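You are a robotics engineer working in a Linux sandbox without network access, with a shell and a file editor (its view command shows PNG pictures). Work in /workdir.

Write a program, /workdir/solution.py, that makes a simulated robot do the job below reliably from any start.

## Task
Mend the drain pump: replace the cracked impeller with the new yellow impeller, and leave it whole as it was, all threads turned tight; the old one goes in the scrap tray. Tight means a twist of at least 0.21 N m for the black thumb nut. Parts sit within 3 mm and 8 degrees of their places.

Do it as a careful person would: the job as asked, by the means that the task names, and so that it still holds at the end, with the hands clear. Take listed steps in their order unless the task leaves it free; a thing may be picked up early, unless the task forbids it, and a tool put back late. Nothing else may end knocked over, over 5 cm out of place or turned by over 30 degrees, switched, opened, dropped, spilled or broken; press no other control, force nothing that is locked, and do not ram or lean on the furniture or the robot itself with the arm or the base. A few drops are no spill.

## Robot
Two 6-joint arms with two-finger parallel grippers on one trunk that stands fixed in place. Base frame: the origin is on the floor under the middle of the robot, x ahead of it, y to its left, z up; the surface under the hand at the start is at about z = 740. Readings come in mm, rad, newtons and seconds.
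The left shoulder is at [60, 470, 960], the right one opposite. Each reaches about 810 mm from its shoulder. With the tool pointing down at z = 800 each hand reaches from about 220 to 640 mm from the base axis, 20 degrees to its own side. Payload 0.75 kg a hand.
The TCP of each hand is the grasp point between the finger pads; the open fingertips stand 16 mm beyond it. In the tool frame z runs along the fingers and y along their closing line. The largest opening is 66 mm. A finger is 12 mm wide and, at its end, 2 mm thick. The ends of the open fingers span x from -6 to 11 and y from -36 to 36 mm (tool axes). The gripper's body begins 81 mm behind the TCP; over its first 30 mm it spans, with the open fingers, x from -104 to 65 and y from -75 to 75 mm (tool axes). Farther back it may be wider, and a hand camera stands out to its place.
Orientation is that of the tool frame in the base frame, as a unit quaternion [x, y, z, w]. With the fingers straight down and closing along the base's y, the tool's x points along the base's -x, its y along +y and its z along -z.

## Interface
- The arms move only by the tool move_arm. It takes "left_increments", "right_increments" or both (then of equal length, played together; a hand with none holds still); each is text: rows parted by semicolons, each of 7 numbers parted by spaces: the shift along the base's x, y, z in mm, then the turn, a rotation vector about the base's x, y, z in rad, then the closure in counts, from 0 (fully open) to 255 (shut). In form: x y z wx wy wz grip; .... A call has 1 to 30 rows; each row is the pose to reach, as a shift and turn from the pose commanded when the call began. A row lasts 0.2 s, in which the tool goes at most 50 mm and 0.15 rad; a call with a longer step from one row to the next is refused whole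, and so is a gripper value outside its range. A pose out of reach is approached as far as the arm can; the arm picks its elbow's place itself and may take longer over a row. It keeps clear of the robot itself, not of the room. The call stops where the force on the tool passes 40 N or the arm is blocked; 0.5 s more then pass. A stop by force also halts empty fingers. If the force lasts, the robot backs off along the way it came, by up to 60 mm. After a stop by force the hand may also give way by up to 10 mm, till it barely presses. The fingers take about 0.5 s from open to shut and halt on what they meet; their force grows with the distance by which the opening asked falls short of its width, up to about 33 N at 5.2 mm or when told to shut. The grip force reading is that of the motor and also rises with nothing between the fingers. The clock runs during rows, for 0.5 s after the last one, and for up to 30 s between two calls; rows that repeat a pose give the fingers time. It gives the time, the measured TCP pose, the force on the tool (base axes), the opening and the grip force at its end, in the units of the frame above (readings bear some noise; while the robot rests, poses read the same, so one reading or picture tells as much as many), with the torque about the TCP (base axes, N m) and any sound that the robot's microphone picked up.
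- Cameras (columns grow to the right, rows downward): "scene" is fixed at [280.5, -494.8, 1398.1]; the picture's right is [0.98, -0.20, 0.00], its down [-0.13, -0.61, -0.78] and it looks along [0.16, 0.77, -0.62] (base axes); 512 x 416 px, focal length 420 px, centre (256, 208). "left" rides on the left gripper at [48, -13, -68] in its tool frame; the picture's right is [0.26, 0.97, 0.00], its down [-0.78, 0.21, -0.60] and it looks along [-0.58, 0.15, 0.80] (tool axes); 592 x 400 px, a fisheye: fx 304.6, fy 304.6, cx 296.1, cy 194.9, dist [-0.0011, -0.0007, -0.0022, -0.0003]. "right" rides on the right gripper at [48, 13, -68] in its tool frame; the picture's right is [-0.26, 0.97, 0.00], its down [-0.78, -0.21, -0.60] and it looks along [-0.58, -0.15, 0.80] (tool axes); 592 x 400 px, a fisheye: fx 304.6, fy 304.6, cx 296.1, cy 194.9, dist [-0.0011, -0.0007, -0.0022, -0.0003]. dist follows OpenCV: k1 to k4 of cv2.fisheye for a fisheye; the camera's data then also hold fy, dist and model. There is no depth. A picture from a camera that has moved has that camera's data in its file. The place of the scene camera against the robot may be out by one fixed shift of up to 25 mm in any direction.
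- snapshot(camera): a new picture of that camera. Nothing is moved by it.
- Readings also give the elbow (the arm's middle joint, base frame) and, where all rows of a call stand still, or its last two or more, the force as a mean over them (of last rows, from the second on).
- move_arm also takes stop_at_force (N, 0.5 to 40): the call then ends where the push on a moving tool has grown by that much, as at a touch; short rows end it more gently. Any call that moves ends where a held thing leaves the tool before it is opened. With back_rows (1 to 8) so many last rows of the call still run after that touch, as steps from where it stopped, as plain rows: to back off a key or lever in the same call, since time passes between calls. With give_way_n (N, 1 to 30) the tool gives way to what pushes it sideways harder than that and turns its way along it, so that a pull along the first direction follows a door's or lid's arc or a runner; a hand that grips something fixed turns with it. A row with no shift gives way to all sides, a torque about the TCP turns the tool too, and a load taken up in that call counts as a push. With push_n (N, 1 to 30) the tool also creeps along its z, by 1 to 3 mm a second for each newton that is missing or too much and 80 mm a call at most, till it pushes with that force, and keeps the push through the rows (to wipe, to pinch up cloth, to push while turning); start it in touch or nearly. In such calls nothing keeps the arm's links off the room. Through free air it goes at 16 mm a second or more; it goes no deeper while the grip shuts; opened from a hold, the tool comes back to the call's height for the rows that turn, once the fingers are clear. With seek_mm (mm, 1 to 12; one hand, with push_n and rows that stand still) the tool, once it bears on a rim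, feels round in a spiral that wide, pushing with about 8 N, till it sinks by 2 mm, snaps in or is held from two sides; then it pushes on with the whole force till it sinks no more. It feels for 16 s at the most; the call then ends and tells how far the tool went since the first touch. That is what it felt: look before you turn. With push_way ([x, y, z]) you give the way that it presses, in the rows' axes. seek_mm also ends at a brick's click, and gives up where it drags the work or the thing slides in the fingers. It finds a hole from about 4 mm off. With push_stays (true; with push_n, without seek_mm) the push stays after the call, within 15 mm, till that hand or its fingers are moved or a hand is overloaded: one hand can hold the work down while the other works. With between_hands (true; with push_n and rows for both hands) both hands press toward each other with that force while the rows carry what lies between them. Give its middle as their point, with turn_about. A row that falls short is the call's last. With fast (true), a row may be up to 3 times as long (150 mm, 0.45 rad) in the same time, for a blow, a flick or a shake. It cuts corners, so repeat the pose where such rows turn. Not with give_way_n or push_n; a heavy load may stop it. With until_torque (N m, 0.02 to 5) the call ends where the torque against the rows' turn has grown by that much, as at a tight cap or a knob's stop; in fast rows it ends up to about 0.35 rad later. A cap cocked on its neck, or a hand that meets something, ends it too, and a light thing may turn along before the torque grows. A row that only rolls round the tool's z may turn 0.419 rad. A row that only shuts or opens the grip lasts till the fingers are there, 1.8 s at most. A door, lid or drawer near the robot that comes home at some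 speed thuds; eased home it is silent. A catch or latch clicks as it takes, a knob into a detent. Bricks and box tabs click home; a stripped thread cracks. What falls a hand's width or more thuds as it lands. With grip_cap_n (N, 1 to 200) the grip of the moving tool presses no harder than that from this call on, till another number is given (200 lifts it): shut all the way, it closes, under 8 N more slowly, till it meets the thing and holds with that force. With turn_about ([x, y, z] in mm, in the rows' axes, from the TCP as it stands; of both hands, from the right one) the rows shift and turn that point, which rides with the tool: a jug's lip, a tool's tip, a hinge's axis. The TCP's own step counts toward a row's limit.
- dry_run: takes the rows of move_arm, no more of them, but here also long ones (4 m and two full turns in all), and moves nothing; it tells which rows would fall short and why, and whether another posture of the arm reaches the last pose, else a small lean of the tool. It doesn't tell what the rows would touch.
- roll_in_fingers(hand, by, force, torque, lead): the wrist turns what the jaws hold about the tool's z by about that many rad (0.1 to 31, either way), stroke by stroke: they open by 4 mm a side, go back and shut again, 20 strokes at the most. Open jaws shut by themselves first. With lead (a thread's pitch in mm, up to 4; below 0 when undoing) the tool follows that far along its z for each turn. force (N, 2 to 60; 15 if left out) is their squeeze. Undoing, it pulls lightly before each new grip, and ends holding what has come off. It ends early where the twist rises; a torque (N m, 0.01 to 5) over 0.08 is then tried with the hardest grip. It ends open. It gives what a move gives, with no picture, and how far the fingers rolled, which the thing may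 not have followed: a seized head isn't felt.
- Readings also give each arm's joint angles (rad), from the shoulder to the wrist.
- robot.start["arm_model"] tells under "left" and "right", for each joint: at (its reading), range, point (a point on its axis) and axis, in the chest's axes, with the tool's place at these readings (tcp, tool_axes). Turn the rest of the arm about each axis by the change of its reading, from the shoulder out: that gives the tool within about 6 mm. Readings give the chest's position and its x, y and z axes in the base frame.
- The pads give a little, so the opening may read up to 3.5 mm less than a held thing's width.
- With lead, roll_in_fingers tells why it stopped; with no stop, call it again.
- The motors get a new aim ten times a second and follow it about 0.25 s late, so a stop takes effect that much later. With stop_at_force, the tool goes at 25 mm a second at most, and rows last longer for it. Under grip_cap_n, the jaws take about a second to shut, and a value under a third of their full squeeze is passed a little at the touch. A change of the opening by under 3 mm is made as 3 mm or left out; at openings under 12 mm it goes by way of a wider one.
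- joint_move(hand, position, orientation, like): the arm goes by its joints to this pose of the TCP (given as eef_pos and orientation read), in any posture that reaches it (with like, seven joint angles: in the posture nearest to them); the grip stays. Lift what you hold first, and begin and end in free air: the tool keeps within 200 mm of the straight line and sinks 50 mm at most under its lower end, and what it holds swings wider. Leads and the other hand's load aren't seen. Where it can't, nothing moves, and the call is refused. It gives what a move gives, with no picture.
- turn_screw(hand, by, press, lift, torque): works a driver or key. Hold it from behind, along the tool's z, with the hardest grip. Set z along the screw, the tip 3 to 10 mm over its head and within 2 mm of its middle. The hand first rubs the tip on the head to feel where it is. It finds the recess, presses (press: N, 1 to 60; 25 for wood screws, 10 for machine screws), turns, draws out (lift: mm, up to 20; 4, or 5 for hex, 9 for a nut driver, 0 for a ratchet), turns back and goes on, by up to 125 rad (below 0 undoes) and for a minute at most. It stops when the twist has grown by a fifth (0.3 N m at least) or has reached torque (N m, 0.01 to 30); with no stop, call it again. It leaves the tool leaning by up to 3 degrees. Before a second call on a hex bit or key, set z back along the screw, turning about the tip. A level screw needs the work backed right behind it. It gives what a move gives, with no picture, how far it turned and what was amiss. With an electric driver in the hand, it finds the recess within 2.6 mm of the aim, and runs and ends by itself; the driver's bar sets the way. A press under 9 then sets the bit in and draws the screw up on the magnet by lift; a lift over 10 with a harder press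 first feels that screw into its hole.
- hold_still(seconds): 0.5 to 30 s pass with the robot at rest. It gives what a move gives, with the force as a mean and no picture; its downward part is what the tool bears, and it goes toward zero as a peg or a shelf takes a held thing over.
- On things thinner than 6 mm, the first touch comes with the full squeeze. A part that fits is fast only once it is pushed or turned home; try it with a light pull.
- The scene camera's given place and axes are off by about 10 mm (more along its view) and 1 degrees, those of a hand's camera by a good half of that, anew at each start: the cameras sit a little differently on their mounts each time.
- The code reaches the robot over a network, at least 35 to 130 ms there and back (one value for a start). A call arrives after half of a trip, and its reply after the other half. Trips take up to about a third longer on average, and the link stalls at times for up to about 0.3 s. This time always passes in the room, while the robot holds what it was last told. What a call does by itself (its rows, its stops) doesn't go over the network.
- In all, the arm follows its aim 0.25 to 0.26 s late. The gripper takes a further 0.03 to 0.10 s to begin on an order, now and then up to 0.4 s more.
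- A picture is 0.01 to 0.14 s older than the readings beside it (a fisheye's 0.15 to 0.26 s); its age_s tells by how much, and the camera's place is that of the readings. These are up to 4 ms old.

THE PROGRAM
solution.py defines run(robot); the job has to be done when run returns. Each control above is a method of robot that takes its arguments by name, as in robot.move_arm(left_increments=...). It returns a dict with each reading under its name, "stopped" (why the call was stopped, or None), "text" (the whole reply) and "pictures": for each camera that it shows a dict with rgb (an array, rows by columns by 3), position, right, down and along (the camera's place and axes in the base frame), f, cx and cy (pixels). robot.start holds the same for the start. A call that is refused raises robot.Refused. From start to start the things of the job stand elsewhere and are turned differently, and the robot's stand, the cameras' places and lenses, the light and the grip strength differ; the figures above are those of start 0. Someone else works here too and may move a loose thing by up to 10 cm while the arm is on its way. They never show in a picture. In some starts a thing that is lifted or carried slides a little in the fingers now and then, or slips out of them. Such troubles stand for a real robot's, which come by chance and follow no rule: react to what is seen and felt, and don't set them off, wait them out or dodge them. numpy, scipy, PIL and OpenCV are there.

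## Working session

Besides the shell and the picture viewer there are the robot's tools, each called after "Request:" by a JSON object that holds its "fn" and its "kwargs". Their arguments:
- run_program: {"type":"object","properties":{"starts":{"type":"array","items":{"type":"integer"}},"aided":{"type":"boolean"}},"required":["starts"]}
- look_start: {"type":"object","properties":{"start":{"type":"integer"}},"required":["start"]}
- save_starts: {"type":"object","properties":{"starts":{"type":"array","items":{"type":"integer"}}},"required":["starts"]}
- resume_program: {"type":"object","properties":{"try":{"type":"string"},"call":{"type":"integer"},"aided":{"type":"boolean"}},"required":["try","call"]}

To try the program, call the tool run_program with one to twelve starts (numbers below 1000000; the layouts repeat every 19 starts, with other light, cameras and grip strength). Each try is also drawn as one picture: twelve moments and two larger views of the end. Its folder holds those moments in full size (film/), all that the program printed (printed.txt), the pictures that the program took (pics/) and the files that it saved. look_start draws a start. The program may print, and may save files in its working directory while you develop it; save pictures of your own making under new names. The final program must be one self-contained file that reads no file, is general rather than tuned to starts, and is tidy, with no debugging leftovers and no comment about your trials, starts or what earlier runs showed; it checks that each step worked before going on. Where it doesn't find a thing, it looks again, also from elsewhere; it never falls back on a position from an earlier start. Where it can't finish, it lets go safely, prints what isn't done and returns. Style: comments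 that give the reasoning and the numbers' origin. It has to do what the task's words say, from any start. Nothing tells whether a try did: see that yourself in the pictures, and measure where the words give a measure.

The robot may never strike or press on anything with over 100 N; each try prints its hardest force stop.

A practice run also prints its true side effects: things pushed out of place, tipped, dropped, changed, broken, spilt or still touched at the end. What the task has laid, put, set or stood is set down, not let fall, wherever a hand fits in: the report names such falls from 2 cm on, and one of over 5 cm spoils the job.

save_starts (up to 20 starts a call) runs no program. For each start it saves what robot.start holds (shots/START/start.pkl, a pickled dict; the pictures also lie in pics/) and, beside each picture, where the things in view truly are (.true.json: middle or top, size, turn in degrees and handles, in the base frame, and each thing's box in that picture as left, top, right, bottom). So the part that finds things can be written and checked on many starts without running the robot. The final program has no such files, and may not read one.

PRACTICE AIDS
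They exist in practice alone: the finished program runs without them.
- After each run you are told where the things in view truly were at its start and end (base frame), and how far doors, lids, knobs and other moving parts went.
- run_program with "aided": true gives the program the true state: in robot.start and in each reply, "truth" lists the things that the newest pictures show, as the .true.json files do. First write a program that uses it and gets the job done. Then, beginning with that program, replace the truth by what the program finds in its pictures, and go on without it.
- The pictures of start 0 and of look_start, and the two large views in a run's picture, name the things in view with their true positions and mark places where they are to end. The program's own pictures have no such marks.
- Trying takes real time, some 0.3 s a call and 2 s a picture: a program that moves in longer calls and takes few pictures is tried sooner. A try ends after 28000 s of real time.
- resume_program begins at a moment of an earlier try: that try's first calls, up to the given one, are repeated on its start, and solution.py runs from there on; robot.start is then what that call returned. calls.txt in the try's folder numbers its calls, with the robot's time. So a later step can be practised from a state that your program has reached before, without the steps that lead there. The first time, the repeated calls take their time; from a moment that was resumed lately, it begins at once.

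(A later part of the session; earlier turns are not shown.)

```bash
cd /workdir/dev && ls && wc -l src/*.py && cat mk.sh && cat ed.py
```

```text
__pycache__
ba.py
ba0.py
ba2.py
base0.py
chain.py
crop.py
ctx.sh
e1.py
e10.py
e11.py
e12.py
e13.py
e14.py
e15.py
e16.py
e17.py
e18.py
e19.py
e2.py
e20.py
e21.py
e22.py
e23.py
e24.py
e25.py
e26.py
e3.py
e4.py
e5.py
e6.py
e7.py
e8.py
e9.py
ed.py
fing0.py
fing1.py
fing2.py
fr1.py
geo.py
h2.py
harness.py
imp1.py
kin1.py
kin2.py
last.sh
lib1.py
mk.sh
mont.py
off.py
p1.py
p2.py
p3.py
p4.py
p5.py
p7.py
pic.py
poses0.pkl
poses1.pkl
poses2.pkl
poses3.pkl
pump1.py
pump2.py
pump3.py
rep.sh
sl.sh
slips.py
slips2.py
src
src_before_tidy
t1.py
t10.py
t11.py
t12.py
t13.py
t14.py
t15.py
t16.py
t17.py
t18.py
t19.py
t2.py
t3.py
t32.py
t33.py
t34.py
t35.py
t4.py
t5.py
t6.py
t7.py
t8.py
t9.py
vis.py
why.sh
  105 src/10_math.py
  101 src/20_solids.py
   99 src/30_models.py
  266 src/40_vision.py
  365 src/50_arm.py
  320 src/60_world.py
  378 src/70_handling.py
  322 src/80_job.py
   13 src/90_run.py
 1969 total
#!/bin/bash
# usage: mk.sh exp.py  -> dev solution;  mk.sh -> final solution
cd /workdir/dev
if [ -n "$1" ]; then cat src/[0-8]*.py harness.py h2.py $1 > ../solution.py; else cat src/*.py > ../solution.py; fi
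python3 -m py_compile ../solution.py
path=None
def edit(p):
    global s,path
    if path: open(path,'w').write(s)
    path=p and '/workdir/dev/src/'+[f for f in sorted(__import__('os').listdir('/workdir/dev/src')) if f.startswith(p)][0]
    if p: s=open(path).read()
def rep(a,b,new,incl=False):
    global s
    i=s.index(a); j=(s.index(b,i)+(len(b) if incl else 0)) if b else len(s); s=s[:i]+new+s[j:]
def sub(a,b):
    global s
    assert a in s,a; s=s.replace(a,b)
import atexit; atexit.register(lambda: edit(None))
```

```bash
cd /workdir/dev && cat src/80_job.py
```

```text
# ----------------------------------------------------------------------------- the job

STROKE = 2.85                           # the last joint turns from minus this to plus this; its range is 3.05
LEAD = 2 * STROKE / (2 * np.pi)         # mm that a nut travels in a stroke: the thread's pitch is 1 mm
THREAD = 6.0                            # mm of thread over a nut's seat; above that the stud is plain
FRICTION = 0.14                         # N m, roughly, that the last joint reads when it turns with no load
SNUG = 0.12                             # N m: clear of the readings' noise
TIGHT = 0.21                            # N m, as the job asks
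TWIST = 1.8 * TIGHT                     # what is aimed at, since the joint's friction is known only roughly
PUSH, PULL = 32.0, 36.0                 # N as read: 25 for a push fit and the joints' friction, short of the stop at 40
HOME = 2.2                              # mm over its seat up to which a part counts as home; the job allows 3


class Job(Handling):
    """The steps of the repair. Parts go on and off along the pump's axis, in the left hand."""

    def __init__(self, robot):
        super().__init__(robot)
        self.seats = {part: part.local for part in (self.housing, self.old, *self.nuts)}
        self.seats[self.new] = self.seats[self.old]
        self.free_run = [FRICTION]                              # twists as read while a nut runs free
        self.twists = {}                                        # what each nut withstood when it was last turned

    def over_seat(self, part):
        """A part's pose as seen from its seat."""
        return inv(self.pump.pose @ self.seats[part]) @ part.pose

    def height(self, part):
        return self.over_seat(part)[2, 3]

    def top(self, part):
        """The height over its seat at which a part leaves its shaft or studs."""
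        return (SHAFT_TOP if part in (self.old, self.new) else STUD_TOP) - self.seats[part][2, 3]

    def threaded(self, part):
        """Whether a part is on its shaft or studs."""
        T = self.over_seat(part)
        return np.linalg.norm(T[:2, 3]) < 4 and tilt_of(T) < 0.25 and T[2, 3] < self.top(part) - 2

    def seat_at(self, part, height):
        self.seat(part, raised(self.seats[part], max(0, height)))

    def study(self):
        """Finds the things, then views the pump from three sides, which tells how the left hand truly leans."""
        if not self.survey([self.pump, self.new, self.tray]):
            raise Trouble('not found: ' + ', '.join(t.name for t in (self.pump, self.new, self.tray) if not t.known))
        arm = self.left
        for shift, roll in (((-70, -30, 210), 0.7), ((-30, 60, 190), -0.5), ((-50, 0, 180), 0.2)):
            self.travel(arm, arm.facing(self.pump.pose[:3, 3] + shift, roll))
            picture = arm.snapshot()
            if not self.measure(arm, picture, self.pump, least=40):
                self.pump.lose()
                raise Trouble('the pump is not where it was seen')
            self.trace_leaflet(arm, picture)

    def gauge(self, part):
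        """How high a part on the pump sits, as a slanting view shows it."""
        arm, seat = self.left, self.pump.pose @ self.seats[part]
        for roll in (0.7, -0.7):
            picture = self.look_at(arm, apply(seat, part.middle), roll, 85)
            self.belief.loosen(part.name, [0.1, 0.1, 3, 0.002, 0.002, 0.02])
            if self.measure(arm, picture, part, share=0.7, calm=5):
                self.seat_at(part, self.height(part))
                return self.height(part)
        part.lose(fallen=True)
        raise Trouble('the %s is not to be seen on its seat' % part.name)

    def grip_seated(self, part, roll=None):
        """Grips a part on the pump: a nut with the last joint at roll, another part square to the pump."""
        arm = self.left

        def grasp():
            p = apply(part.pose, part.hold.point)
            return (pose(p, self.pump.pose[:3, :3] @ DOWN) if roll is None else arm.facing(p, roll)) @ pose(-PAD)

        self.travel(arm, raised(grasp(), 35))
        arm.jaws(part.hold.opening)
        self.look(arm)
        self.grip(arm, part, grasp)

    def let_go(self, part):
        self.left.jaws(part.hold.opening)
        self.left.go(raised(self.left.tool, 35), PAD, step=12)

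    def turn_nut(self, nut, angle):
        """Rolls the last joint, with the nut in its grip, to this angle, and keeps count of the nut's height."""
        arm = self.left
        before, lift = arm.q[5], (angle - arm.q[5]) / (2 * np.pi)
        arm.roll(angle, lift)
        self.seat_at(nut, min(THREAD, self.height(nut) + (arm.q[5] - before) / (2 * np.pi)))
        if abs(arm.width - nut.hold.width) > 3:
            raise Trouble('the fingers slipped on the ' + nut.name)

    def regrip_nut(self, nut, angle):
        """Opens, rolls the last joint back to this angle and grips again, centred on the stud."""
        arm = self.left
        arm.jaws(nut.hold.opening - 3)
        arm.roll(angle)
        grasp = arm.facing(apply(nut.pose, nut.hold.point), angle) @ pose(-PAD)
        miss = apply(grasp, PAD) - apply(arm.tool, PAD)
        if np.linalg.norm(miss[:2]) > 2 or abs(miss[2]) > 2:
            arm.settle(grasp, PAD, within=1.0)
        self.shut(arm, nut)

    def unscrew(self, nut):
        """Turns a nut off its thread; it is then in the hand."""
        arm = self.left
        self.grip_seated(nut, -STROKE)
        for _ in range(14):
            self.turn_nut(nut, STROKE)
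            # Once the thread should have run out, a light pull tells whether it has.
            if self.height(nut) > THREAD - 0.01:
                before = inv(arm.tool) @ nut.pose
                if arm.slide(4, 12, PAD):
                    nut.put(None, arm.tool @ before, standing(1, 0.1))
                    return
                arm.relax()
            self.regrip_nut(nut, -STROKE)
        raise Trouble('the %s does not come off' % nut.name)

    def take_off(self, part):
        """Frees a part that is on the pump and draws it straight up, clear of its studs or its shaft."""
        if not part.seated:
            return
        if part in self.nuts:
            self.unscrew(part)
        else:
            self.grip_seated(part)
        self.attach(self.left, part)
        if not self.left.slide(self.top(part) + 5 - self.height(part), PULL, PAD, chunk=8):
            raise Trouble('the %s sticks' % part.name)
        self.left.go(raised(self.left.tool, 15), PAD)

    def remove(self, part):
        self.take_off(part)
        self.stow(part)

    def scrap(self):
        """Lays the cracked impeller in the tray; if one arm does not reach that, the other takes over on the bench."""
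        old, tray = self.old, self.tray
        self.take_off(old)
        for _ in range(6):
            xy = tray.xy
            if old.on not in self.arms:
                if old.known and tray.known and (np.abs(apply(inv(tray.pose), old.place)) < [55, 45, 30]).all():
                    return
                self.pick(old, prefer=min(self.arms, key=lambda arm: np.linalg.norm(arm.chain.shoulder[:2] - xy)))
            arm = old.on
            reach = {a: np.linalg.norm(a.chain.shoulder[:2] - xy) for a in self.arms}
            if reach[arm] > max(635, min(reach.values())):
                self.put_down(arm, self.arms)
                continue
            self.locate(arm, tray)
            if np.linalg.norm(tray.xy - xy) < 30:
                self.hover(arm, tray.xy, BENCH_Z + TRAY_FLOOR, 50)
                tray.doubt(3, 0.03)
                if self.measure(arm, self.look(arm), tray, least=30, calm=5):
                    self.hover(arm, tray.xy, BENCH_Z + TRAY_FLOOR, 30)
                    self.lower(arm, BENCH_Z + TRAY_FLOOR)
                    if not self.refind(arm, self.look(arm), old):
                        self.seek(old)
        raise Trouble('no hand gets the cracked impeller to the tray')

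    def put_on(self, part, bottom, force, roll=None):
        """Sets a part on its shaft or studs and pushes it down to this height over its seat, keeping hold of it."""
        arm, top = self.left, self.top(part)
        if part.seated:
            self.grip_seated(part, roll)
            self.attach(arm, part)
        else:
            self.fetch(part)
        if part.period:
            # Of the turns in which it looks the same, the one nearest to the hand's usual turn.
            spin = -part.period * np.round(yaw_of(part.local @ pose(R=DOWN)) / -part.period)
        else:
            seat = self.pump.pose @ self.seats[part]
            spin = yaw_of(inv(seat) @ arm.facing(seat[:3, 3], roll) @ part.local)

        def over(height):
            return self.pump.pose @ self.seats[part] @ upright(height * UP, spin) @ inv(part.local)

        if not self.threaded(part):
            self.travel(arm, over(top + 28))
            self.look(arm)
            arm.go(over(top + 7), part.local[:3, 3], step=7)
            self.look(arm)
        for _ in range(6):
            if not self.squarely_held(part):
                raise Trouble('the %s has slid in the fingers' % part.name)
            base = part.local[:3, 3]
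            if self.height(part) > top - 3:
                arm.settle(over(top + 4), base, within=0.6, height=1.5)
            if arm.slide(min(-2, top - 4 - self.height(part)), force, base, chunk=3):
                arm.slide(bottom - 6 - self.height(part), force, base, chunk=7)
            self.look(arm)
            height = self.height(part)
            arm.relax()
            if height < bottom + 4:                             # from straight above the height is unsure by 3 mm
                arm.held = None
                self.seat_at(part, bottom)
                return
            if height > top - 3:                                # it stands on the tip
                arm.go(raised(arm.tool, 5), base)
        raise Trouble('the %s stops %.0f mm short of its seat' % (part.name, height - bottom))

    def fit(self, part, force):
        """Pushes the impeller or the housing home and looks whether it is."""
        if not part.seated or self.height(part) > HOME:
            self.put_on(part, 0, force)
            self.let_go(part)
            if self.gauge(part) > HOME:
                raise Trouble('the %s is not quite home' % part.name)
        self.seat_at(part, 0)

    def twist_nut(self, nut, wanted):
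        """Turns the gripped nut in small steps up to a twist, which on the seat grows by about 0.8 N m a rad."""
        arm, twists = self.left, []
        for _ in range(8):
            step = 0.05
            while arm.aim[5] > 0.2 - STROKE:
                self.turn_nut(nut, arm.aim[5] - step)
                if arm.torque[2] < FRICTION + SNUG / 2:
                    self.free_run.append(arm.torque[2])
                twists.append(arm.torque[2] - np.median(self.free_run))
                # The pads may slip short of the wanted twist; a nut that has often withstood more than TIGHT will do.
                if twists[-1] > wanted or sum(twist > 1.15 * TIGHT for twist in twists) >= 8:
                    arm.roll(arm.q[5])
                    self.twists[nut] = max(twists)
                    return
                step = 0.18 if twists[-1] < SNUG / 2 else 0.05
            self.regrip_nut(nut, STROKE)
        raise Trouble('the %s does not get tight' % nut.name)

    def screw_on(self, nut):
        """Runs a nut down till it is snug. If tight now, it would slacken as the other one draws the housing down."""
        if nut.seated:
            self.grip_seated(nut, STROKE)
        else:
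            self.put_on(nut, THREAD, 12, STROKE)
        while self.height(nut) > LEAD + 0.3:
            self.turn_nut(nut, -STROKE)
            self.regrip_nut(nut, STROKE)
        self.twist_nut(nut, SNUG)
        self.let_go(nut)
        if self.gauge(nut) > HOME and self.gauge(nut) > HOME:
            self.remove(nut)
            raise Trouble('the %s went stiff before it was down' % nut.name)
        self.seat_at(nut, 0)

    def tighten(self, nut):
        """Twists a nut up to TWIST; one that is as tight already does not turn, so this is also the check."""
        if not nut.seated:
            self.screw_on(nut)
        self.grip_seated(nut, 1.0)
        self.twist_nut(nut, TWIST)
        self.let_go(nut)

    def release(self):
        """After trouble: a part that is still on its shaft or studs is left there; the hand is drawn up."""
        arm = self.active
        if arm is None:
            return
        arm.relax()
        part = arm.held
        if part and self.threaded(part):
            arm.slide(-self.height(part), TOUCH, PAD)
            arm.relax()
            arm.held = None
            self.seat_at(part, self.height(part))
        if not arm.held and arm.grip == counts(0):
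            arm.jaws(min(OPEN, arm.width + 18))
        arm.go(raised(arm.tool, np.clip(OVERVIEW_Z + 30 - arm.tool[2, 3], 0, 35)), PAD)

    def take_stock(self, part):
        """After trouble: finds a fallen part, which may be on its shaft or studs, and sees how high it sits there."""
        if part.fallen and not part.known:
            self.seek(part)
            if self.threaded(part):
                self.seat_at(part, self.height(part))
        if part.seated:
            self.gauge(part)

    def withdraw(self):
        """Sets down whatever is still held and takes the hands clear."""
        for arm in self.arms:
            if arm.held:
                self.put_down(arm, [arm])
        if self.active:
            self.park(self.active)

    def attempt(self, part, step):
        """Runs a step with a part, up to ten times; each step goes on from whatever state the things are in."""
        for count in range(10):
            try:
                if count:
                    self.release()
                if count and part:
                    self.take_stock(part)
                step()
                return True
            except Exception as why:                            # whatever it was, the hands must end empty and clear
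                print('Trouble:', why)
        return False

    def steps(self):
        (first, second), housing, old, new = self.nuts, self.housing, self.old, self.new
        return [('get ready', None, self.wake),
                ('find the things', None, self.study),
                ('take off the first nut', first, lambda: self.remove(first)),
                ('take off the second nut', second, lambda: self.remove(second)),
                ('lift off the housing', housing, lambda: self.remove(housing)),
                ('scrap the cracked impeller', old, self.scrap),
                ('fit the yellow impeller', new, lambda: self.fit(new, PUSH)),
                ('put the housing back', housing, lambda: self.fit(housing, 16)),
                ('screw on the first nut', first, lambda: self.screw_on(first)),
                ('screw on the second nut', second, lambda: self.screw_on(second)),
                ('tighten the first nut', first, lambda: self.tighten(first)),
                ('tighten the second nut', second, lambda: self.tighten(second)),
                ('check that the first nut has stayed tight', first, lambda: self.tighten(first)),
                ('check that the second nut has stayed tight', second, lambda: self.tighten(second))]
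```

```bash
cd /workdir/dev && cat src/70_handling.py src/90_run.py
```

```text
# ----------------------------------------------------------------------------- fetching and putting down

SIDE = {'left': 1, 'right': -1}
PARKED = {'left': (320, 450, 980), 'right': (300, -380, 980)}
# Places, high over the leaflet's top, from which the hand cameras see all of the bench that is within reach.
LOOKOUTS = [('left', 430, 110), ('left', 270, 200), ('right', 330, -100), ('left', 330, 420), ('right', 250, -130),
            ('left', 500, 330), ('right', 470, -200), ('right', 330, -330), ('left', 250, 80), ('left', 520, 200),
            ('left', 400, 580)]
LOOKOUT_Z, OVERVIEW_Z = 1030.0, 900.0
MOST_LEAN = 0.9                         # rad from the vertical; with more the hand's body comes down on the bench


def squarely(part, local, slack=1.0):
    """Whether a part with this pose in the hand is held as a push straight down on the pump needs it."""
    flipped, pads = local @ pose(R=DOWN), apply(inv(local), PAD) - part.holds[0].point
    square = not part.period or abs(wrap(yaw_of(flipped), part.period)) < 0.25 * slack
    centred = abs(pads[2]) < 3.5 * slack and np.linalg.norm(pads[:2]) < 4 * slack
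    return square and centred and tilt_of(flipped) < 0.09 * slack


class Handling(World):
    """Moves one hand at a time over the bench, to look, to pick things up and to set them down."""

    def __init__(self, robot):
        super().__init__(robot)
        self.arms = [self.left, self.right]
        self.active, self.bad_spots = None, []

    @staticmethod
    def hand(arm):
        """The hand's solids, with what it holds, in tool axes."""
        return GRIPPER + fingers(arm.width) + (moved(arm.held.solids, arm.held.local) if arm.held else [])

    @staticmethod
    def room(solids, obstacles, enough):
        return min(clearance(solids, obstacles, enough), lowest(solids) - BENCH_Z)

    def cruise(self, arm, T):
        """Up, across and down to T, no higher than it takes to pass 18 mm over everything."""
        hand, obstacles, A = self.hand(arm), self.obstacles(), arm.tool
        low = max(A[2, 3], T[2, 3])
        for z in np.arange(low, max(low + 1, 1050), 15):
            up = arm.line(arm.eased(raised(A, z - A[2, 3])), near=True)
            across = arm.line(arm.eased(raised(T, z - T[2, 3])), start=up[-1])
            if all(self.room(moved(hand, arm.tool_at(q)), obstacles, 18) >= 18 for q in up[-1:] + across):
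                break
        # A pose is repeated at each corner, since the arm trails its aim and would cut it.
        arm.follow(up + up[-1:] + across + across[-1:] + arm.line(arm.eased(T), 25, across[-1], near=True))

    def park(self, arm):
        self.cruise(arm, pose(PARKED[arm.side], DOWN))

    def travel(self, arm, T):
        """Moves one hand to T, with the other one out of the way."""
        if self.active not in (None, arm):
            self.park(self.active)
        self.active = arm
        self.cruise(arm, T)

    def look_from(self, arm, T):
        """A picture from T, or as near to it as is clear and within easy reach; an empty hand opens to see more."""
        hand, obstacles = self.hand(arm) + fingers(OPEN), self.obstacles()
        out = (T[:3, 3] - arm.chain.shoulder) * [1, 1, 0]
        T = pose(unit(out) * np.clip(np.linalg.norm(out), 220, 655) - out) @ T
        while T[2, 3] < LOOKOUT_Z and self.room(moved(hand, arm.eased(T)), obstacles, 20) < 20:
            T = raised(T, 15)
        self.travel(arm, T)
        if not arm.held and arm.grip:
            arm.jaws(OPEN)
        return self.look(arm)

    def look_at(self, arm, p, roll, height):
        """A picture in which p lies between the fingers, seen some 30 degrees from the vertical."""
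        return self.look_from(arm, arm.facing(p, roll) @ pose([0.5 * height, 0, -height]))

    def wake(self):
        """Gets both arms ready: known commands, and cameras placed against the fingers over the plain bench."""
        for arm in self.arms:
            arm.sync()
        for arm, places in ((self.right, ((300, -220), (360, -150), (270, -120))),
                            (self.left, ((320, 430), (290, 350), (380, 470)))):
            for xy in places:
                self.cruise(arm, pose([*xy, 960], DOWN))
                if arm.calibrate():
                    break
            else:
                raise Trouble('the %s camera does not see its fingers' % arm.side)
            self.park(arm)

    def lookouts(self):
        """Pictures of the bench from one place after the other, each with its arm."""
        for side, x, y in LOOKOUTS:
            arm = getattr(self, side)
            yield arm, self.look_from(arm, pose([x, y, LOOKOUT_Z], DOWN))

    def survey(self, wanted):
        """Looks over the bench till these things are found standing on it."""
        for arm, picture in self.lookouts():
            for thing in wanted:
                if not thing.known:
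                    self.find(arm, picture, thing)
            if self.pump.known:
                self.trace_leaflet(arm, picture)
            if all(thing.known for thing in wanted):
                return True
        return False

    def arm_for(self, xy, prefer=None):
        """The preferred arm if a place is within its reach, or else the nearer one."""
        if np.linalg.norm((prefer or self.left).chain.shoulder[:2] - xy) < 690:
            return prefer or self.left
        return min(self.arms, key=lambda arm: np.linalg.norm(arm.chain.shoulder[:2] - xy))

    def inspect(self, part, guess):
        """Views a place from three sides to find how a fallen part lies there."""
        arm, shots = self.arm_for(guess[:2]), []
        for roll in (-1.2, 0, 1.2):
            picture = self.look_at(arm, guess, roll, 55 + part.size.mean())
            if not roll:
                self.trace_leaflet(arm, picture)
            shots.append(self.shot(arm, picture, part))
        return self.identify(shots, part, guess)

    def seek(self, part):
        """Finds a fallen part: under where it was, or wherever its colour shows from above."""
        def views():
            if part.place is not None:
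                arm = self.arm_for(part.xy)
                yield arm, self.look_from(arm, arm.facing(np.r_[part.xy, OVERVIEW_Z + 70]))
            yield from self.lookouts()

        part.lose(fallen=True)
        self.robot.hold_still(seconds=2)                        # it may still be rolling
        tried = []
        for arm, picture in views():
            guesses = self.patches(arm, picture, part)
            if not tried and part.place is not None:
                guesses.append(np.r_[part.xy, min(part.place[2], BENCH_Z + FLANGE_Z)])
            for guess in guesses:
                if all(np.linalg.norm(guess - other) > 30 for other in tried):
                    if self.inspect(part, guess):
                        return
                    tried.append(guess)
        part.missed()
        raise Trouble('the %s is nowhere to be seen' % part.name)

    def locate(self, arm, thing):
        """Finds a loose thing anew, since it may have been moved: from above its last place, then from all round."""
        for shift, roll in (((-20, 0), 0), ((-60, 50), -0.8), ((-60, -50), 0.8)):
            if thing.known or not thing.fallen:
                picture = self.look_from(arm, arm.facing(np.r_[thing.xy + shift, OVERVIEW_Z + 50 * abs(roll)], roll))
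                if self.refind(arm, picture, thing):
                    return
        if thing.fallen or not self.survey([thing]):
            if thing is self.tray:
                raise Trouble('the tray is nowhere to be seen')
            self.seek(thing)

    @staticmethod
    def grasps(arm, thing, to_fit):
        """The ways to take a thing, each with its cost. The jaws shut across a hold's axis, about level.

        A lean about the closing line serves the reach, and takes up the tilt of a thing that has fallen over.
        """
        T, leans = thing.pose, np.r_[0, 0.02, 0.04, 0.06, np.arange(0.1, MOST_LEAN + 0.01, 0.05)]
        for hold in thing.holds if thing.fallen else thing.holds[:1]:
            p, axis = apply(T, hold.point), T[:3, :3] @ hold.axis
            level = T[:3, 1] if abs(axis[2]) > 0.98 else unit(np.cross(axis, UP))
            for angle in np.arange(24) * np.pi / 12:
                y = turn(angle * axis) @ level
                x = unit(np.cross(UP, y))
                roll = wrap(bearing(y) - bearing(arm.facing(p)[:3, 1]))
                for lean in np.r_[-leans, leans[1:]] if abs(y[2]) < 0.3 else ():
                    G = pose(p, np.column_stack([x, y, np.cross(x, y)]) @ turn([0, lean, 0])) @ pose(-PAD)
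                    if arm.spare_reach(G) > 2:
                        local = inv(G) @ T
                        again = to_fit and not squarely(thing, local, 0.5)          # it would need a second grasp
                        cost = 0.4 * abs(roll) + 6 * tilt_of(local @ pose(R=DOWN)) + 3 * abs(y[2]) + 2 * again
                        for lift in (0, 2, 4):
                            yield cost + 0.4 * lift + (hold is not thing.holds[0]), hold, raised(G, lift)

    def plan_grasp(self, arm, thing, to_fit):
        """Cost, hold and pose of the best grasp that is clear of everything, also on the way down to it."""
        obstacles, body, best = self.obstacles(but=[thing]), thing.body, (np.inf, None, None)
        for cost, hold, G in sorted(self.grasps(arm, thing, to_fit), key=lambda option: option[0]):
            if cost >= best[0]:
                break
            hand, tips = moved(GRIPPER, G), moved(fingers(hold.opening), G)
            # Nothing of the thing but its hold may meet the fingers, and they keep 2 mm from the bench.
            snug = min(lowest(tips) - BENCH_Z, clearance(moved(fingers(hold.width + 7), G), body, 2))
            room = min(12, lowest(hand) - BENCH_Z - 3)
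            for z in (0, 12, 25):
                if snug > 0.8 and room > 1:
                    snug = min(snug, clearance(moved(tips + hand, pose(z * UP)), body, 2))
                    room = min(room, clearance(moved(tips + hand, pose(z * UP)), obstacles, 12))
            cost += 0.4 * (12 - room) + 2 * (2 - snug)
            if snug > 0.8 and room > 1 and cost < best[0] and arm.reaches(G):
                best = cost, hold, G
        return best

    def grip(self, arm, thing, grasp):
        """From just above, goes down round a thing and shuts on it; grasp() gives the pose as it is then believed."""
        arm.go(raised(grasp(), 2), PAD, step=8)
        if arm.force[2] > TOUCH + 4:
            raise Trouble('a finger came down on something at the ' + thing.name)
        picture = self.look(arm)
        if not thing.seated:
            thing.doubt(0.7, 0.01)
            if not self.measure(arm, picture, thing, share=0.45, calm=5):
                raise Trouble('the %s is not between the fingers' % thing.name)
        arm.settle(grasp(), PAD, within=1.0)
        self.shut(arm, thing)

    @staticmethod
    def shut(arm, thing):
        """The pads give by up to 3 mm, so a width that differs by more is not the hold's."""
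        arm.jaws(0)
        if abs(arm.width - thing.hold.width) > 3:
            arm.jaws(thing.hold.opening)
            raise Trouble('the grip on the %s has the wrong width' % thing.name)

    @staticmethod
    def attach(arm, thing):
        """From now on the thing rides in the hand; shutting has centred it between the pads."""
        local = inv(arm.tool) @ thing.pose
        local[1, 3] -= apply(local, thing.hold.point)[1]
        thing.put(arm, local, [0.8, 0.4, 1.0, 0.012, 0.012, 0.03] if not thing.fallen else [1] * 3 + [0.05] * 3)
        arm.held, thing.lenience = thing, 0.0

    def pick(self, thing, to_fit=False, prefer=None):
        """Takes a loose thing with the arm that gets at it best."""
        self.locate(self.arm_for(thing.xy, prefer), thing)
        arm = None
        for _ in range(6):
            plans = [(*self.plan_grasp(a, thing, to_fit), a) for a in self.arms]
            favourite = arm or prefer or self.left
            _, hold, G, best = min(plans, key=lambda plan: plan[0] + 1.5 * (plan[3] is not favourite))
            if G is None:
                raise Trouble('no hand gets at the ' + thing.name)
            miss = gap(best.eased(raised(G, 30)), best.tool)
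            if arm is best and hold is thing.hold and np.linalg.norm(miss[:2]) < 8 and np.linalg.norm(miss[3:]) < 0.3:
                break
            arm, thing.hold = best, hold
            self.travel(arm, raised(G, 30))
            arm.jaws(hold.opening)
            if not self.refind(arm, self.look(arm), thing):     # someone may have moved it meanwhile
                thing.missed()
                self.locate(arm, thing)
        else:
            raise Trouble('the views of the %s do not agree' % thing.name)
        relative = inv(thing.pose) @ G
        self.grip(arm, thing, lambda: thing.pose @ relative)
        on_pump = lowest(thing.body) > BENCH_Z + 40
        self.attach(arm, thing)
        if on_pump and not arm.slide(45, 25, PAD, chunk=8):     # it may hang on a stud
            raise Trouble('the %s is caught on the pump' % thing.name)
        arm.go(raised(arm.tool, 25), PAD)
        self.look(arm)

    def set_down_pose(self, arm, xy, floor):
        """The tool's pose that sets the held thing down there as upright as the hand can lean and reach, or None."""
        thing, p, options = arm.held, np.r_[xy, floor], []
        across = unit(np.cross(p - arm.chain.shoulder, UP))
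        reaching = [(extra, turn(extra * across)) for extra in np.arange(0, 0.7, 0.04)]
        for roll in np.r_[np.clip(arm.q[5], -2.8, 2.8), np.arange(-2.8, 2.9, 0.4)]:
            R = arm.facing(p, roll)[:3, :3]
            tilt, axis = tilt_of(R @ thing.local[:3, :3]), unit(np.cross(R @ thing.local[:3, 2], UP))
            for lean in np.arange(min(tilt, MOST_LEAN), min(tilt, 0.55) - 0.01, -0.05):
                cost = 6 * (tilt - lean) + 0.3 * abs(roll - arm.q[5])
                options += [(cost + 6 * extra, pose(R=out @ turn(lean * axis) @ R)) for extra, out in reaching]
        load = np.vstack([apply(thing.local, thing.points)] + [s.points for s in fingers(arm.width)])
        obstacles = [s for s in self.obstacles() if s.points[:, 2].max() > floor + 2]
        for _, G in sorted(options, key=lambda option: option[0]):
            G[:3, 3] = p - np.r_[apply(G @ thing.local, thing.middle)[:2], apply(G, load)[:, 2].min()]
            if arm.spare_reach(G) > 2:
                hand, tips = moved(GRIPPER, G), moved(fingers(thing.hold.opening + 4), G)
                if lowest(hand) > floor + 12 and clearance(hand + tips, obstacles, 8) >= 8 and arm.reaches(G):
                    return G
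        return None

    def free_spot(self, arm, users, avoid):
        """A roomy place on the bench that these arms reach; the strip that both reach is kept for handing over."""
        bodies = [t.body for t in self.placed() if t.on is None] + [self.leaflet] * bool(self.leaflet)
        outlines = [cv2.convexHull(np.vstack([s.points[:, :2] for s in body]).astype(np.float32)) for body in bodies]
        radius, options = np.linalg.norm(arm.held.points[:, :2], axis=1).max(), []
        for xy in np.mgrid[280:600:15, -300:600:15].reshape(2, -1).T.astype(float):
            reach = [np.linalg.norm(xy - user.chain.shoulder[:2]) for user in users]
            if 270 < min(reach) and max(reach) < 590 and all(np.linalg.norm(xy - p) > 60 for p in avoid):
                room = min([-cv2.pointPolygonTest(o, tuple(xy), True) for o in outlines] + [999]) - radius
                in_the_way = max(0, 200 - SIDE[arm.side] * xy[1]) if len(set(users)) == 1 else 0
                cost = 0.1 * np.linalg.norm(xy - arm.held.xy) + 0.3 * in_the_way + 0.5 * max(0, max(reach) - 550)
                if room > 15:
                    options.append((cost - min(room, 75), xy))
        for _, xy in sorted(options, key=lambda option: option[0]):
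            if self.set_down_pose(arm, xy, BENCH_Z) is not None:
                return xy
        raise Trouble('no free place for the ' + arm.held.name)

    def clutter(self, arm, picture, xy):
        """The share of the bench within 45 mm of a place on which the picture shows something unknown."""
        disc = np.array([(*(xy + r * p), BENCH_Z) for r in range(5, 50, 5) for p in ring(0, 0, 1.0)])
        uv = picture.project(apply(inv(arm.tool @ arm.eye), disc))
        u, v = uv[picture.inside(uv, 1)].round().astype(int).T
        seen = self.unexplained(arm, picture)[v, u]
        return (seen & ~picture.painted('bench')[v, u]).sum() / max(seen.sum(), 60)

    def hover(self, arm, xy, floor, height):
        """Brings the held thing over a place, turned as it is to be set down."""
        G = self.set_down_pose(arm, xy, floor)
        if G is None:
            raise Trouble('there is no room to set down the ' + arm.held.name)
        miss = gap(G, arm.tool)
        if np.linalg.norm(miss[:2]) < 15 and np.linalg.norm(miss[3:]) < 0.2:
            arm.go(raised(G, height), PAD)
        else:
            self.travel(arm, raised(G, height))

    def lower(self, arm, floor):
        """Lowers the held thing till the surface at this height bears it, lets go and draws the hand up."""
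        thing = arm.held

        def height():
            return lowest(moved(self.hand(arm), arm.tool)) - floor

        arm.go(raised(arm.tool, 7 - height()), PAD, step=8)
        if arm.slide(-height() - 10, TOUCH, PAD, chunk=4):
            thing.fallen = True                                 # it has given way in the fingers
        elif height() > (15 if thing.fallen else 7):
            raise Trouble('the %s comes down on something' % thing.name)
        arm.relax()
        arm.held, T = None, thing.pose
        if thing.fallen or tilt_of(T) > 0.15:
            thing.lose(fallen=True)
        else:
            thing.put(None, upright([*T[:2, 3], floor], yaw_of(T)), standing(2, 0.05))
        arm.jaws(thing.hold.opening + 4)
        arm.go(raised(arm.tool, 40), PAD, step=12)

    def put_down(self, arm, users):
        """Sets the held thing on a free place of the bench that also looks bare, or on the barest of five."""
        tried = {}
        while len(tried) < 5 and min(tried.values(), default=1) > 0.07:
            xy = self.free_spot(arm, users, [*tried, *self.bad_spots])
            self.hover(arm, xy, BENCH_Z, 45)
            tried[tuple(xy)] = self.clutter(arm, self.look(arm), xy)
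        xy = np.array(min(tried, key=tried.get))
        self.hover(arm, xy, BENCH_Z, 20)
        self.bad_spots.append(xy)                               # unless it comes down well
        self.lower(arm, BENCH_Z)
        self.bad_spots.pop()

    def stow(self, part):
        """Gets a loose part to stand upright on the bench; each round turns a fallen one by up to 100 degrees."""
        for _ in range(12):
            if part.on in self.arms:
                self.put_down(part.on, [self.left, part.on])
            elif not part.known:
                self.locate(self.arm_for(part.xy), part)
            elif part.fallen:
                self.pick(part)
            else:
                return
        raise Trouble('the %s does not stay upright' % part.name)

    def squarely_held(self, part):
        return part.on is self.left and not part.fallen and squarely(part, part.local)

    def fetch(self, part):
        """Gets a loose part squarely into the left hand."""
        for _ in range(7):
            if self.squarely_held(part):
                return
            if part.on in self.arms:
                self.put_down(part.on, [self.left, part.on])
            self.pick(part, to_fit=True)
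        raise Trouble('the %s does not sit squarely in the hand' % part.name)


def run(robot):
    job = Job(robot)
    steps = job.steps()
    while steps and job.attempt(*steps[0][1:]):
        steps.pop(0)
    if steps:
        job.attempt(None, job.release)
    if not job.attempt(None, job.withdraw):
        steps.append(('take the hands clear',))
    if steps:
        print('Not done: ' + '; '.join(step[0] for step in steps))
    else:
        print('The pump is mended; the nuts withstand %.2f and %.2f N m.' % tuple(job.twists.values()))
```

```bash
cd /workdir/dev && cat src/60_world.py
```

```text
# ----------------------------------------------------------------------------- what is where

class Thing:
    """A body whose pose is kept on the bench (on is None), on another thing or in a hand.

    paint is the colour by which it is looked for; it looks the same again after a turn by period.
    A fallen thing need not be upright, nor on the bench itself. Each time it can't be made out, as in
    deep shadow, its lenience grows: so much less of its outline has to match, till it is in a hand.
    """

    def __init__(self, name, solids, belief, paint, period, holds=(None,)):
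        self.name, self.solids, self.belief = name, solids, belief
        self.paint, self.period, self.holds, self.hold = paint, period, holds, holds[0]
        self.on, self.base, self.seated, self.fallen, self.last_place = None, None, False, False, None
        self.lenience = 0.0
        self.points = np.vstack([s.points for s in solids])
        self.middle = np.average([s.middle for s in solids], axis=0, weights=[s.volume for s in solids])
        self.size = np.ptp(self.points, axis=0)

    def put(self, on, base, sigma, fallen=False):
        self.on, self.base, self.seated, self.fallen = on, base, False, fallen
        self.belief.forget(self.name, sigma)

    def lose(self, fallen=False):
        self.last_place = self.place
        self.on, self.base, self.seated, self.fallen = None, None, False, self.fallen or fallen

    def missed(self):
        self.lenience = min(0.3, self.lenience + 0.1)

    def doubt(self, shift, spin):
        self.belief.loosen(self.name, [shift / 2] * 3 + [spin] * 3 if self.fallen else standing(shift, spin))

    @property
    def known(self):
        return self.base is not None

    @property
    def local(self):
        return self.base @ nudge(self.belief[self.name])

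    @property
    def pose(self):
        frame = np.eye(4) if self.on is None else self.on.tool if isinstance(self.on, Arm) else self.on.pose
        return frame @ self.local

    @property
    def body(self):
        return moved(self.solids, self.pose)

    @property
    def place(self):
        """Where its middle is, or was when last known."""
        return apply(self.pose, self.middle) if self.known else self.last_place

    @property
    def xy(self):
        return self.place[:2]


def standing(shift, spin):
    """Spread of a pose that is unsure on the bench but upright."""
    return [shift, shift, 0.2, 0.002, 0.002, spin]


# A picture with the way from the base's frame to its camera's, the solids in and before it, and a thing's stray colour.
Shot = namedtuple('Shot', 'picture to_camera others blind stray')


class World:
    """The things and the arms as they are believed to stand, and the ways to see where they are."""

    def __init__(self, robot):
        self.robot, self.belief = robot, Belief()
        self.left, self.right = Arm(robot, 'left', self.belief), Arm(robot, 'right', self.belief)
        self.pump = Thing('pump', PUMP, self.belief, 'wood', 2 * np.pi)
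        self.housing = Thing('pump housing', HOUSING, self.belief, 'white', 2 * np.pi, HOUSING_HOLDS)
        self.nuts = [Thing(name + ' nut', NUT, self.belief, 'black', 0, NUT_HOLDS) for name in ('first', 'second')]
        self.old = Thing('cracked impeller', impeller('brown'), self.belief, 'wood', np.pi / 2, IMPELLER_HOLDS)
        self.new = Thing('yellow impeller', impeller('yellow'), self.belief, 'yellow', np.pi / 2, IMPELLER_HOLDS)
        self.tray = Thing('scrap tray', TRAY, self.belief, 'red', np.pi)
        self.leaflet, self.foot, self.beside = [], np.zeros((0, 2)), np.zeros((0, 2))
        self.things = [self.pump, self.housing, *self.nuts, self.old, self.new, self.tray]
        self.seat(self.housing, pose(FLANGE_Z * UP))
        self.seat(self.old, pose(IMPELLER_Z * UP))
        for nut, stud in zip(self.nuts, STUDS):
            self.seat(nut, pose([*stud, NUT_Z]))

    def seat(self, part, place):
        part.put(self.pump, place, [0.1] * 3 + [0.001] * 3)
        part.seated, part.hold = True, part.holds[0]

    def placed(self, but=()):
        """The things whose poses are known."""
        return [t for t in self.things if t.known and t not in but and (t.on is not self.pump or self.pump.known)]

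    def obstacles(self, but=()):
        return STAND + self.leaflet + [s for t in self.placed(but) if not isinstance(t.on, Arm) for s in t.body]

    def view(self, arm, picture, thing):
        """The thing, with what is seated on it, in a hand's picture; and the unknowns on which that depends."""
        group = [t for t in self.things if t is thing or (t.on is thing and t.seated)]
        body = [s for t in group for s in (t.solids if t is thing else moved(t.solids, t.local))]
        to_camera = inv(arm.tool @ arm.eye)
        rest = self.placed(but=group)
        others = moved(STAND + [s for t in rest if t.on is not arm for s in t.body], to_camera)
        blind = moved(fingers(arm.width), inv(arm.eye))
        blind += [s for t in rest if t.on is arm for s in moved(t.body, to_camera)]
        if thing.on is arm:
            names = [thing.name]

            def place(x):
                return inv(arm.eye) @ thing.base @ nudge(x)
        else:
            stack = [thing] if thing.on is None else [thing.on, thing]
            names = [arm.lasting, arm.local] + [t.name for t in stack]
            error_map, read = arm.error_map(arm.q), picture.given @ inv(arm.mount)

            def place(x):
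                T = inv(offset(read, error_map @ x[:15]) @ arm.eye)
                for t, part in zip(stack, x[15:].reshape(-1, 6)):
                    T = T @ t.base @ nudge(part)
                return T
        return View(picture, body, place, others, blind), *self.belief.part(names)

    def measure(self, arm, picture, thing, wide=False, least=15, share=0.6, calm=np.inf):
        """Fits a thing to a hand's picture and, if it matches, corrects the belief.

        A match has at least so many outline points, and lies at most calm deviations from what was believed.
        """
        view, i, mean, root = self.view(arm, picture, thing)
        if len(view.outline(mean)[0]) < least:
            return None
        start = search([view], mean, root)[0] if wide else mean
        fit = Fit([view], start, mean, root, (8, 5, 3, 2, 2) if wide else (6, 4, 3, 2, 2))
        if fit.share < share - thing.lenience or fit.count < least or fit.surprise > calm:
            return None if wide else self.measure(arm, picture, thing, True, least, share, calm)
        self.belief.absorb(i, fit)
        return fit

    def measure_turn(self, arm, picture):
        """Tries turns of the held impeller, up to 18 degrees either way.

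        Its turn shows only at the vanes' tips, a tenth of the outline, which is too little to draw a fit there.
        """
        self.belief.loosen(arm.held.name, [0.3, 0.3, 0.4, 0.003, 0.003, 0.01])
        view, i, mean, root = self.view(arm, picture, arm.held)
        starts = [mean + [0, 0, 0, 0, 0, 0.04 * k] for k in sorted(range(-8, 9), key=abs)]
        fits = [Fit([view], x, x, root, (3, 2, 2)) for x in starts]
        unturned, best = fits[0], max(fits, key=lambda fit: fit.count * fit.share)
        better = best.count >= unturned.count + 3 and best.share > unturned.share + 0.04
        self.belief.absorb(i, best if better else unturned)

    def look(self, arm):
        """Takes a picture, and checks by it the thing in the hand and, against the fixed pump, the hand's pose."""
        picture, thing = arm.snapshot(), arm.held
        if thing:
            # One picture tells a tilt poorly from a shift, so a slide is tried without a tilt first.
            for sigma in ([0.3, 0.1, 0.4, 0.002, 0.003, 0.005], [2, 0.3, 3, 0.005, 0.01, 0.2],
                          [2, 2, 2, 0.12, 0.12, 0.1]):
                self.belief.loosen(thing.name, sigma)
                thing.fallen = not self.measure(arm, picture, thing, share=0.75, calm=3.5)
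                if not thing.fallen:
                    break
            if thing is self.new and not thing.fallen:
                self.measure_turn(arm, picture)
        if self.pump.known:
            self.measure(arm, picture, self.pump, least=40)
        return picture

    def unexplained(self, arm, picture, but=()):
        """Mask of the pixels that neither the fingers nor the things with known poses cover."""
        known = moved(STAND + [s for t in self.placed(but) for s in t.body], inv(arm.tool @ arm.eye))
        return ~picture.covered(known + moved(fingers(arm.width + 2), inv(arm.eye)))

    def shot(self, arm, picture, thing):
        """A thing's colour is stray where no finger, leaflet or other thing of a like colour accounts for it."""
        to_camera = inv(arm.tool @ arm.eye)
        others, blind = moved(self.obstacles(but=[thing]), to_camera), moved(fingers(arm.width + 2), inv(arm.eye))
        confusing = (thing.paint, 'finger', 'print')
        hidden = picture.covered(others + blind, lambda s: ALIKE.get(s.paint, s.paint) in confusing)
        return Shot(picture, to_camera, others, blind, picture.painted(thing.paint) & ~hidden)

    @staticmethod
    def ground(arm, picture, uv, height=0.0):
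        """Where these pixels' rays meet a plane at this height over the bench."""
        camera = arm.tool @ arm.eye
        rays = picture.rays(uv) @ camera[:3, :3].T
        return camera[:3, 3] + rays * (BENCH_Z + height - camera[2, 3]) / np.minimum(rays[..., 2:], -1e-3)

    def patches(self, arm, picture, thing):
        """Places of the patches of a thing's colour that are about its size and have bench around them."""
        size, free = thing.size, self.unexplained(arm, picture, but=[thing])
        mask = self.shot(arm, picture, thing).stray if thing.fallen else picture.painted(thing.paint) & free
        mask = cv2.morphologyEx(mask.astype(np.uint8), cv2.MORPH_OPEN, np.ones((3, 3)))
        mask = cv2.morphologyEx(mask, cv2.MORPH_CLOSE, np.ones((3 + int(size.max() / 8),) * 2))
        count, labels, stats, middles = cv2.connectedComponentsWithStats(mask)
        bench, found = picture.painted('bench'), []
        for k in range(1, count):
            p = self.ground(arm, picture, middles[k], size[2] / 3)
            scale = np.linalg.norm(p - (arm.tool @ arm.eye)[:3, 3]) / picture.f[0]
            filled = stats[k, cv2.CC_STAT_AREA] * scale ** 2 / (size[0] * size[1])
            if 0.15 < filled < 3 and 180 < p[0] < 800 and abs(p[1]) < 750:
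                distance = cv2.distanceTransform((labels != k).astype(np.uint8), cv2.DIST_L2, 3)
                around = bench[(distance > 3) & (distance < 4 + 8 / scale) & free]
                share = around.mean() if around.size else 0.4 * thing.fallen        # it may have fallen on the pump
                if share > 0.35:                                # unlike the pictures on the leaflet
                    found.append((abs(np.log(filled)) - share, p))
        return [p for _, p in sorted(found, key=lambda f: f[0])[:3]]

    def find(self, arm, picture, thing):
        """Looks for a thing that stands anywhere on the bench in this picture, turned any way."""
        thing.lose()
        spread, tries, fits = standing(0.2 * thing.size.max(), 0.25), [], []
        turns = max(4, round(thing.period / 0.8)) if thing.period else 1
        for p in self.patches(arm, picture, thing):
            for yaw in np.linspace(0, thing.period, turns, endpoint=False):
                thing.put(None, upright([*p[:2], BENCH_Z], yaw) @ pose(thing.middle * [-1, -1, 0]), spread)
                view, _, mean, root = self.view(arm, picture, thing)
                x, cost = search([view], mean, root, rounds=5, count=100)
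                tries.append((cost, thing.base, x))
        for cost, base, x in sorted(tries, key=lambda t: t[0])[:4]:
            thing.put(None, base, spread)
            view, i, mean, root = self.view(arm, picture, thing)
            fit = Fit([view], x, mean, root, (8, 5, 3, 2, 2))
            if fit.share > 0.7 - thing.lenience / 2 and fit.count >= 15:
                fits.append((fit.share - 0.02 * fit.surprise, base, fit))
        thing.base = None
        if fits:
            _, base, fit = max(fits, key=lambda f: f[0])
            thing.put(None, base, spread)
            self.belief.absorb(i, fit)
        return bool(fits)

    def refind(self, arm, picture, thing):
        """Looks for a loose thing where it was and, if it stands, failing that anywhere in the picture."""
        if thing.known:
            thing.doubt(4, 0.1)
            # A wrongly turned part matches in part; a nut can't be, and much of it merges with its shadow.
            if self.measure(arm, picture, thing, share=0.8 if thing.period else 0.6):
                return True
        thing.lose()
        return not thing.fallen and self.find(arm, picture, thing)

    @staticmethod
    def crossing(shots, thing, guess):
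        """The point within 60 mm of a guess, at any height, on which the stray colour of most pictures lies."""
        grid = np.mgrid[-60:61:4, -60:61:4, 5:150:4].reshape(3, 31, -1).transpose(1, 2, 0) + [*guess[:2], BENCH_Z]
        votes = 0
        for s in shots:
            blur = 0.3 * thing.size.mean() * s.picture.f[0] / np.linalg.norm(apply(s.to_camera, guess))
            density = cv2.GaussianBlur(s.stray.astype(np.float32), (0, 0), blur)
            votes = votes + np.sqrt(sample(density, s.picture.project(apply(s.to_camera, grid))))
        return grid.reshape(-1, 3)[votes.argmax()], votes.max() / len(shots)

    def identify(self, shots, thing, guess):
        """Finds the pose of a fallen thing near a guess from several pictures, by trying every attitude."""
        p, vote = self.crossing(shots, thing, guess)
        if vote < 0.25:
            return False

        def place(x):
            return pose(p + x[:3], turn(x[3:6]) @ R) @ pose(-thing.middle)

        # The unknowns are the pose's shift and turn from the attitude R, and a small shift of each camera.
        views = [View(s.picture, thing.solids, lambda x, s=s, k=k: pose(x[6 + 3 * k:][:3]) @ s.to_camera @ place(x),
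                      s.others, s.blind) for k, s in enumerate(shots)]
        root = np.diag([0.1 * thing.size.mean()] * 3 + [0.2] * 3 + [0.8] * 3 * len(shots))
        rough, fine, fits = [], [], []
        for R in attitudes(thing.period):
            rough.append((*search(views, np.zeros(len(root)), root[:, :3], 1, 10, 200), R))
        for x, _, R in sorted(rough, key=lambda t: t[1])[:20]:
            fine.append((*search(views, x, root[:, :6], 6, 60, 400), R))
        for x, _, R in sorted(fine, key=lambda t: t[1])[:8]:
            fit = Fit(views, x, x, root, (6, 4, 3, 2, 2))
            cost = np.mean([view.mismatch(view.patch(fit.x, 700), [fit.x], 1) for view in views])
            # It neither sinks into the bench nor floats.
            body = moved(thing.solids, place(fit.x))
            unsupported = abs(min(lowest(body) - BENCH_Z, max(0, clearance(body, self.obstacles(but=[thing]), 10))))
            if fit.share > 0.75 - thing.lenience / 2 and fit.count > 40 and unsupported < 8:
                fits.append((fit.share - cost - 0.02 * unsupported, place(fit.x)))
        if fits:
            T = max(fits, key=lambda f: f[0])[1]
            if tilt_of(T) < 0.15 and abs(T[2, 3] - BENCH_Z) < 3.5:
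                thing.put(None, upright([*T[:2, 3], BENCH_Z], yaw_of(T)), standing(1, 0.03))
            else:
                thing.put(None, T, [0.7] * 3 + [0.02] * 3, fallen=True)
        return bool(fits)

    def trace_leaflet(self, arm, picture):
        """Finds the line on which the leaflet's white sheet meets the bench, and where it ends."""
        free = self.unexplained(arm, picture)
        sheet = cv2.morphologyEx((picture.painted('white') & free).astype(np.uint8), cv2.MORPH_OPEN, np.ones((5, 5)))
        _, labels, stats, _ = cv2.connectedComponentsWithStats(sheet)
        sheet = (stats[:, cv2.CC_STAT_AREA] > 2000)[labels] & (labels > 0)
        bench = picture.painted('bench') & free
        # The picture's top is toward the robot.
        v, u = np.nonzero(sheet[5:] & ~sheet[4:-1] & bench[:-5])
        points = self.ground(arm, picture, np.column_stack([u, v + 4.5]))[:, :2]
        self.foot = np.vstack([self.foot, points[(points[:, 0] < 1000) & (np.abs(points[:, 1]) < 650)]])
        best, line = 40, None
        for yaw in np.arange(-0.7, 0.7, 0.02) if len(self.foot) else ():
            x, y = (self.foot @ turn(yaw * UP)[:2, :2]).T
            for front in np.arange(400, 900, 4.0):
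                on_line = np.abs(x - front) < 6
                if on_line.sum() > best:
                    best, line = on_line.sum(), upright(BENCH_Z * UP, yaw) @ pose([front, 0, 0])
                    low, high = np.percentile(y[on_line], [3, 97])
        if line is None:
            return
        # The sheet measures 430 mm. What has not been seen of it may lie to either side, up to where bench shows.
        probes = apply(line, [(15, y, 25) for y in np.arange(-700, 700, 4)])
        uv = picture.project(apply(inv(arm.tool @ arm.eye), probes))
        bare = sample(cv2.erode(bench.astype(np.uint8), np.ones((7, 7))), uv[None]).ravel() * picture.inside(uv, 5) > 0
        self.beside = np.vstack([self.beside, probes[bare, :2]])
        y = self.beside @ line[:2, 1]
        ends = y[y < low].max(initial=min(low, high - 430)), y[y > high].min(initial=max(high, low + 430))
        self.leaflet = moved(leaflet(*ends), line)
```

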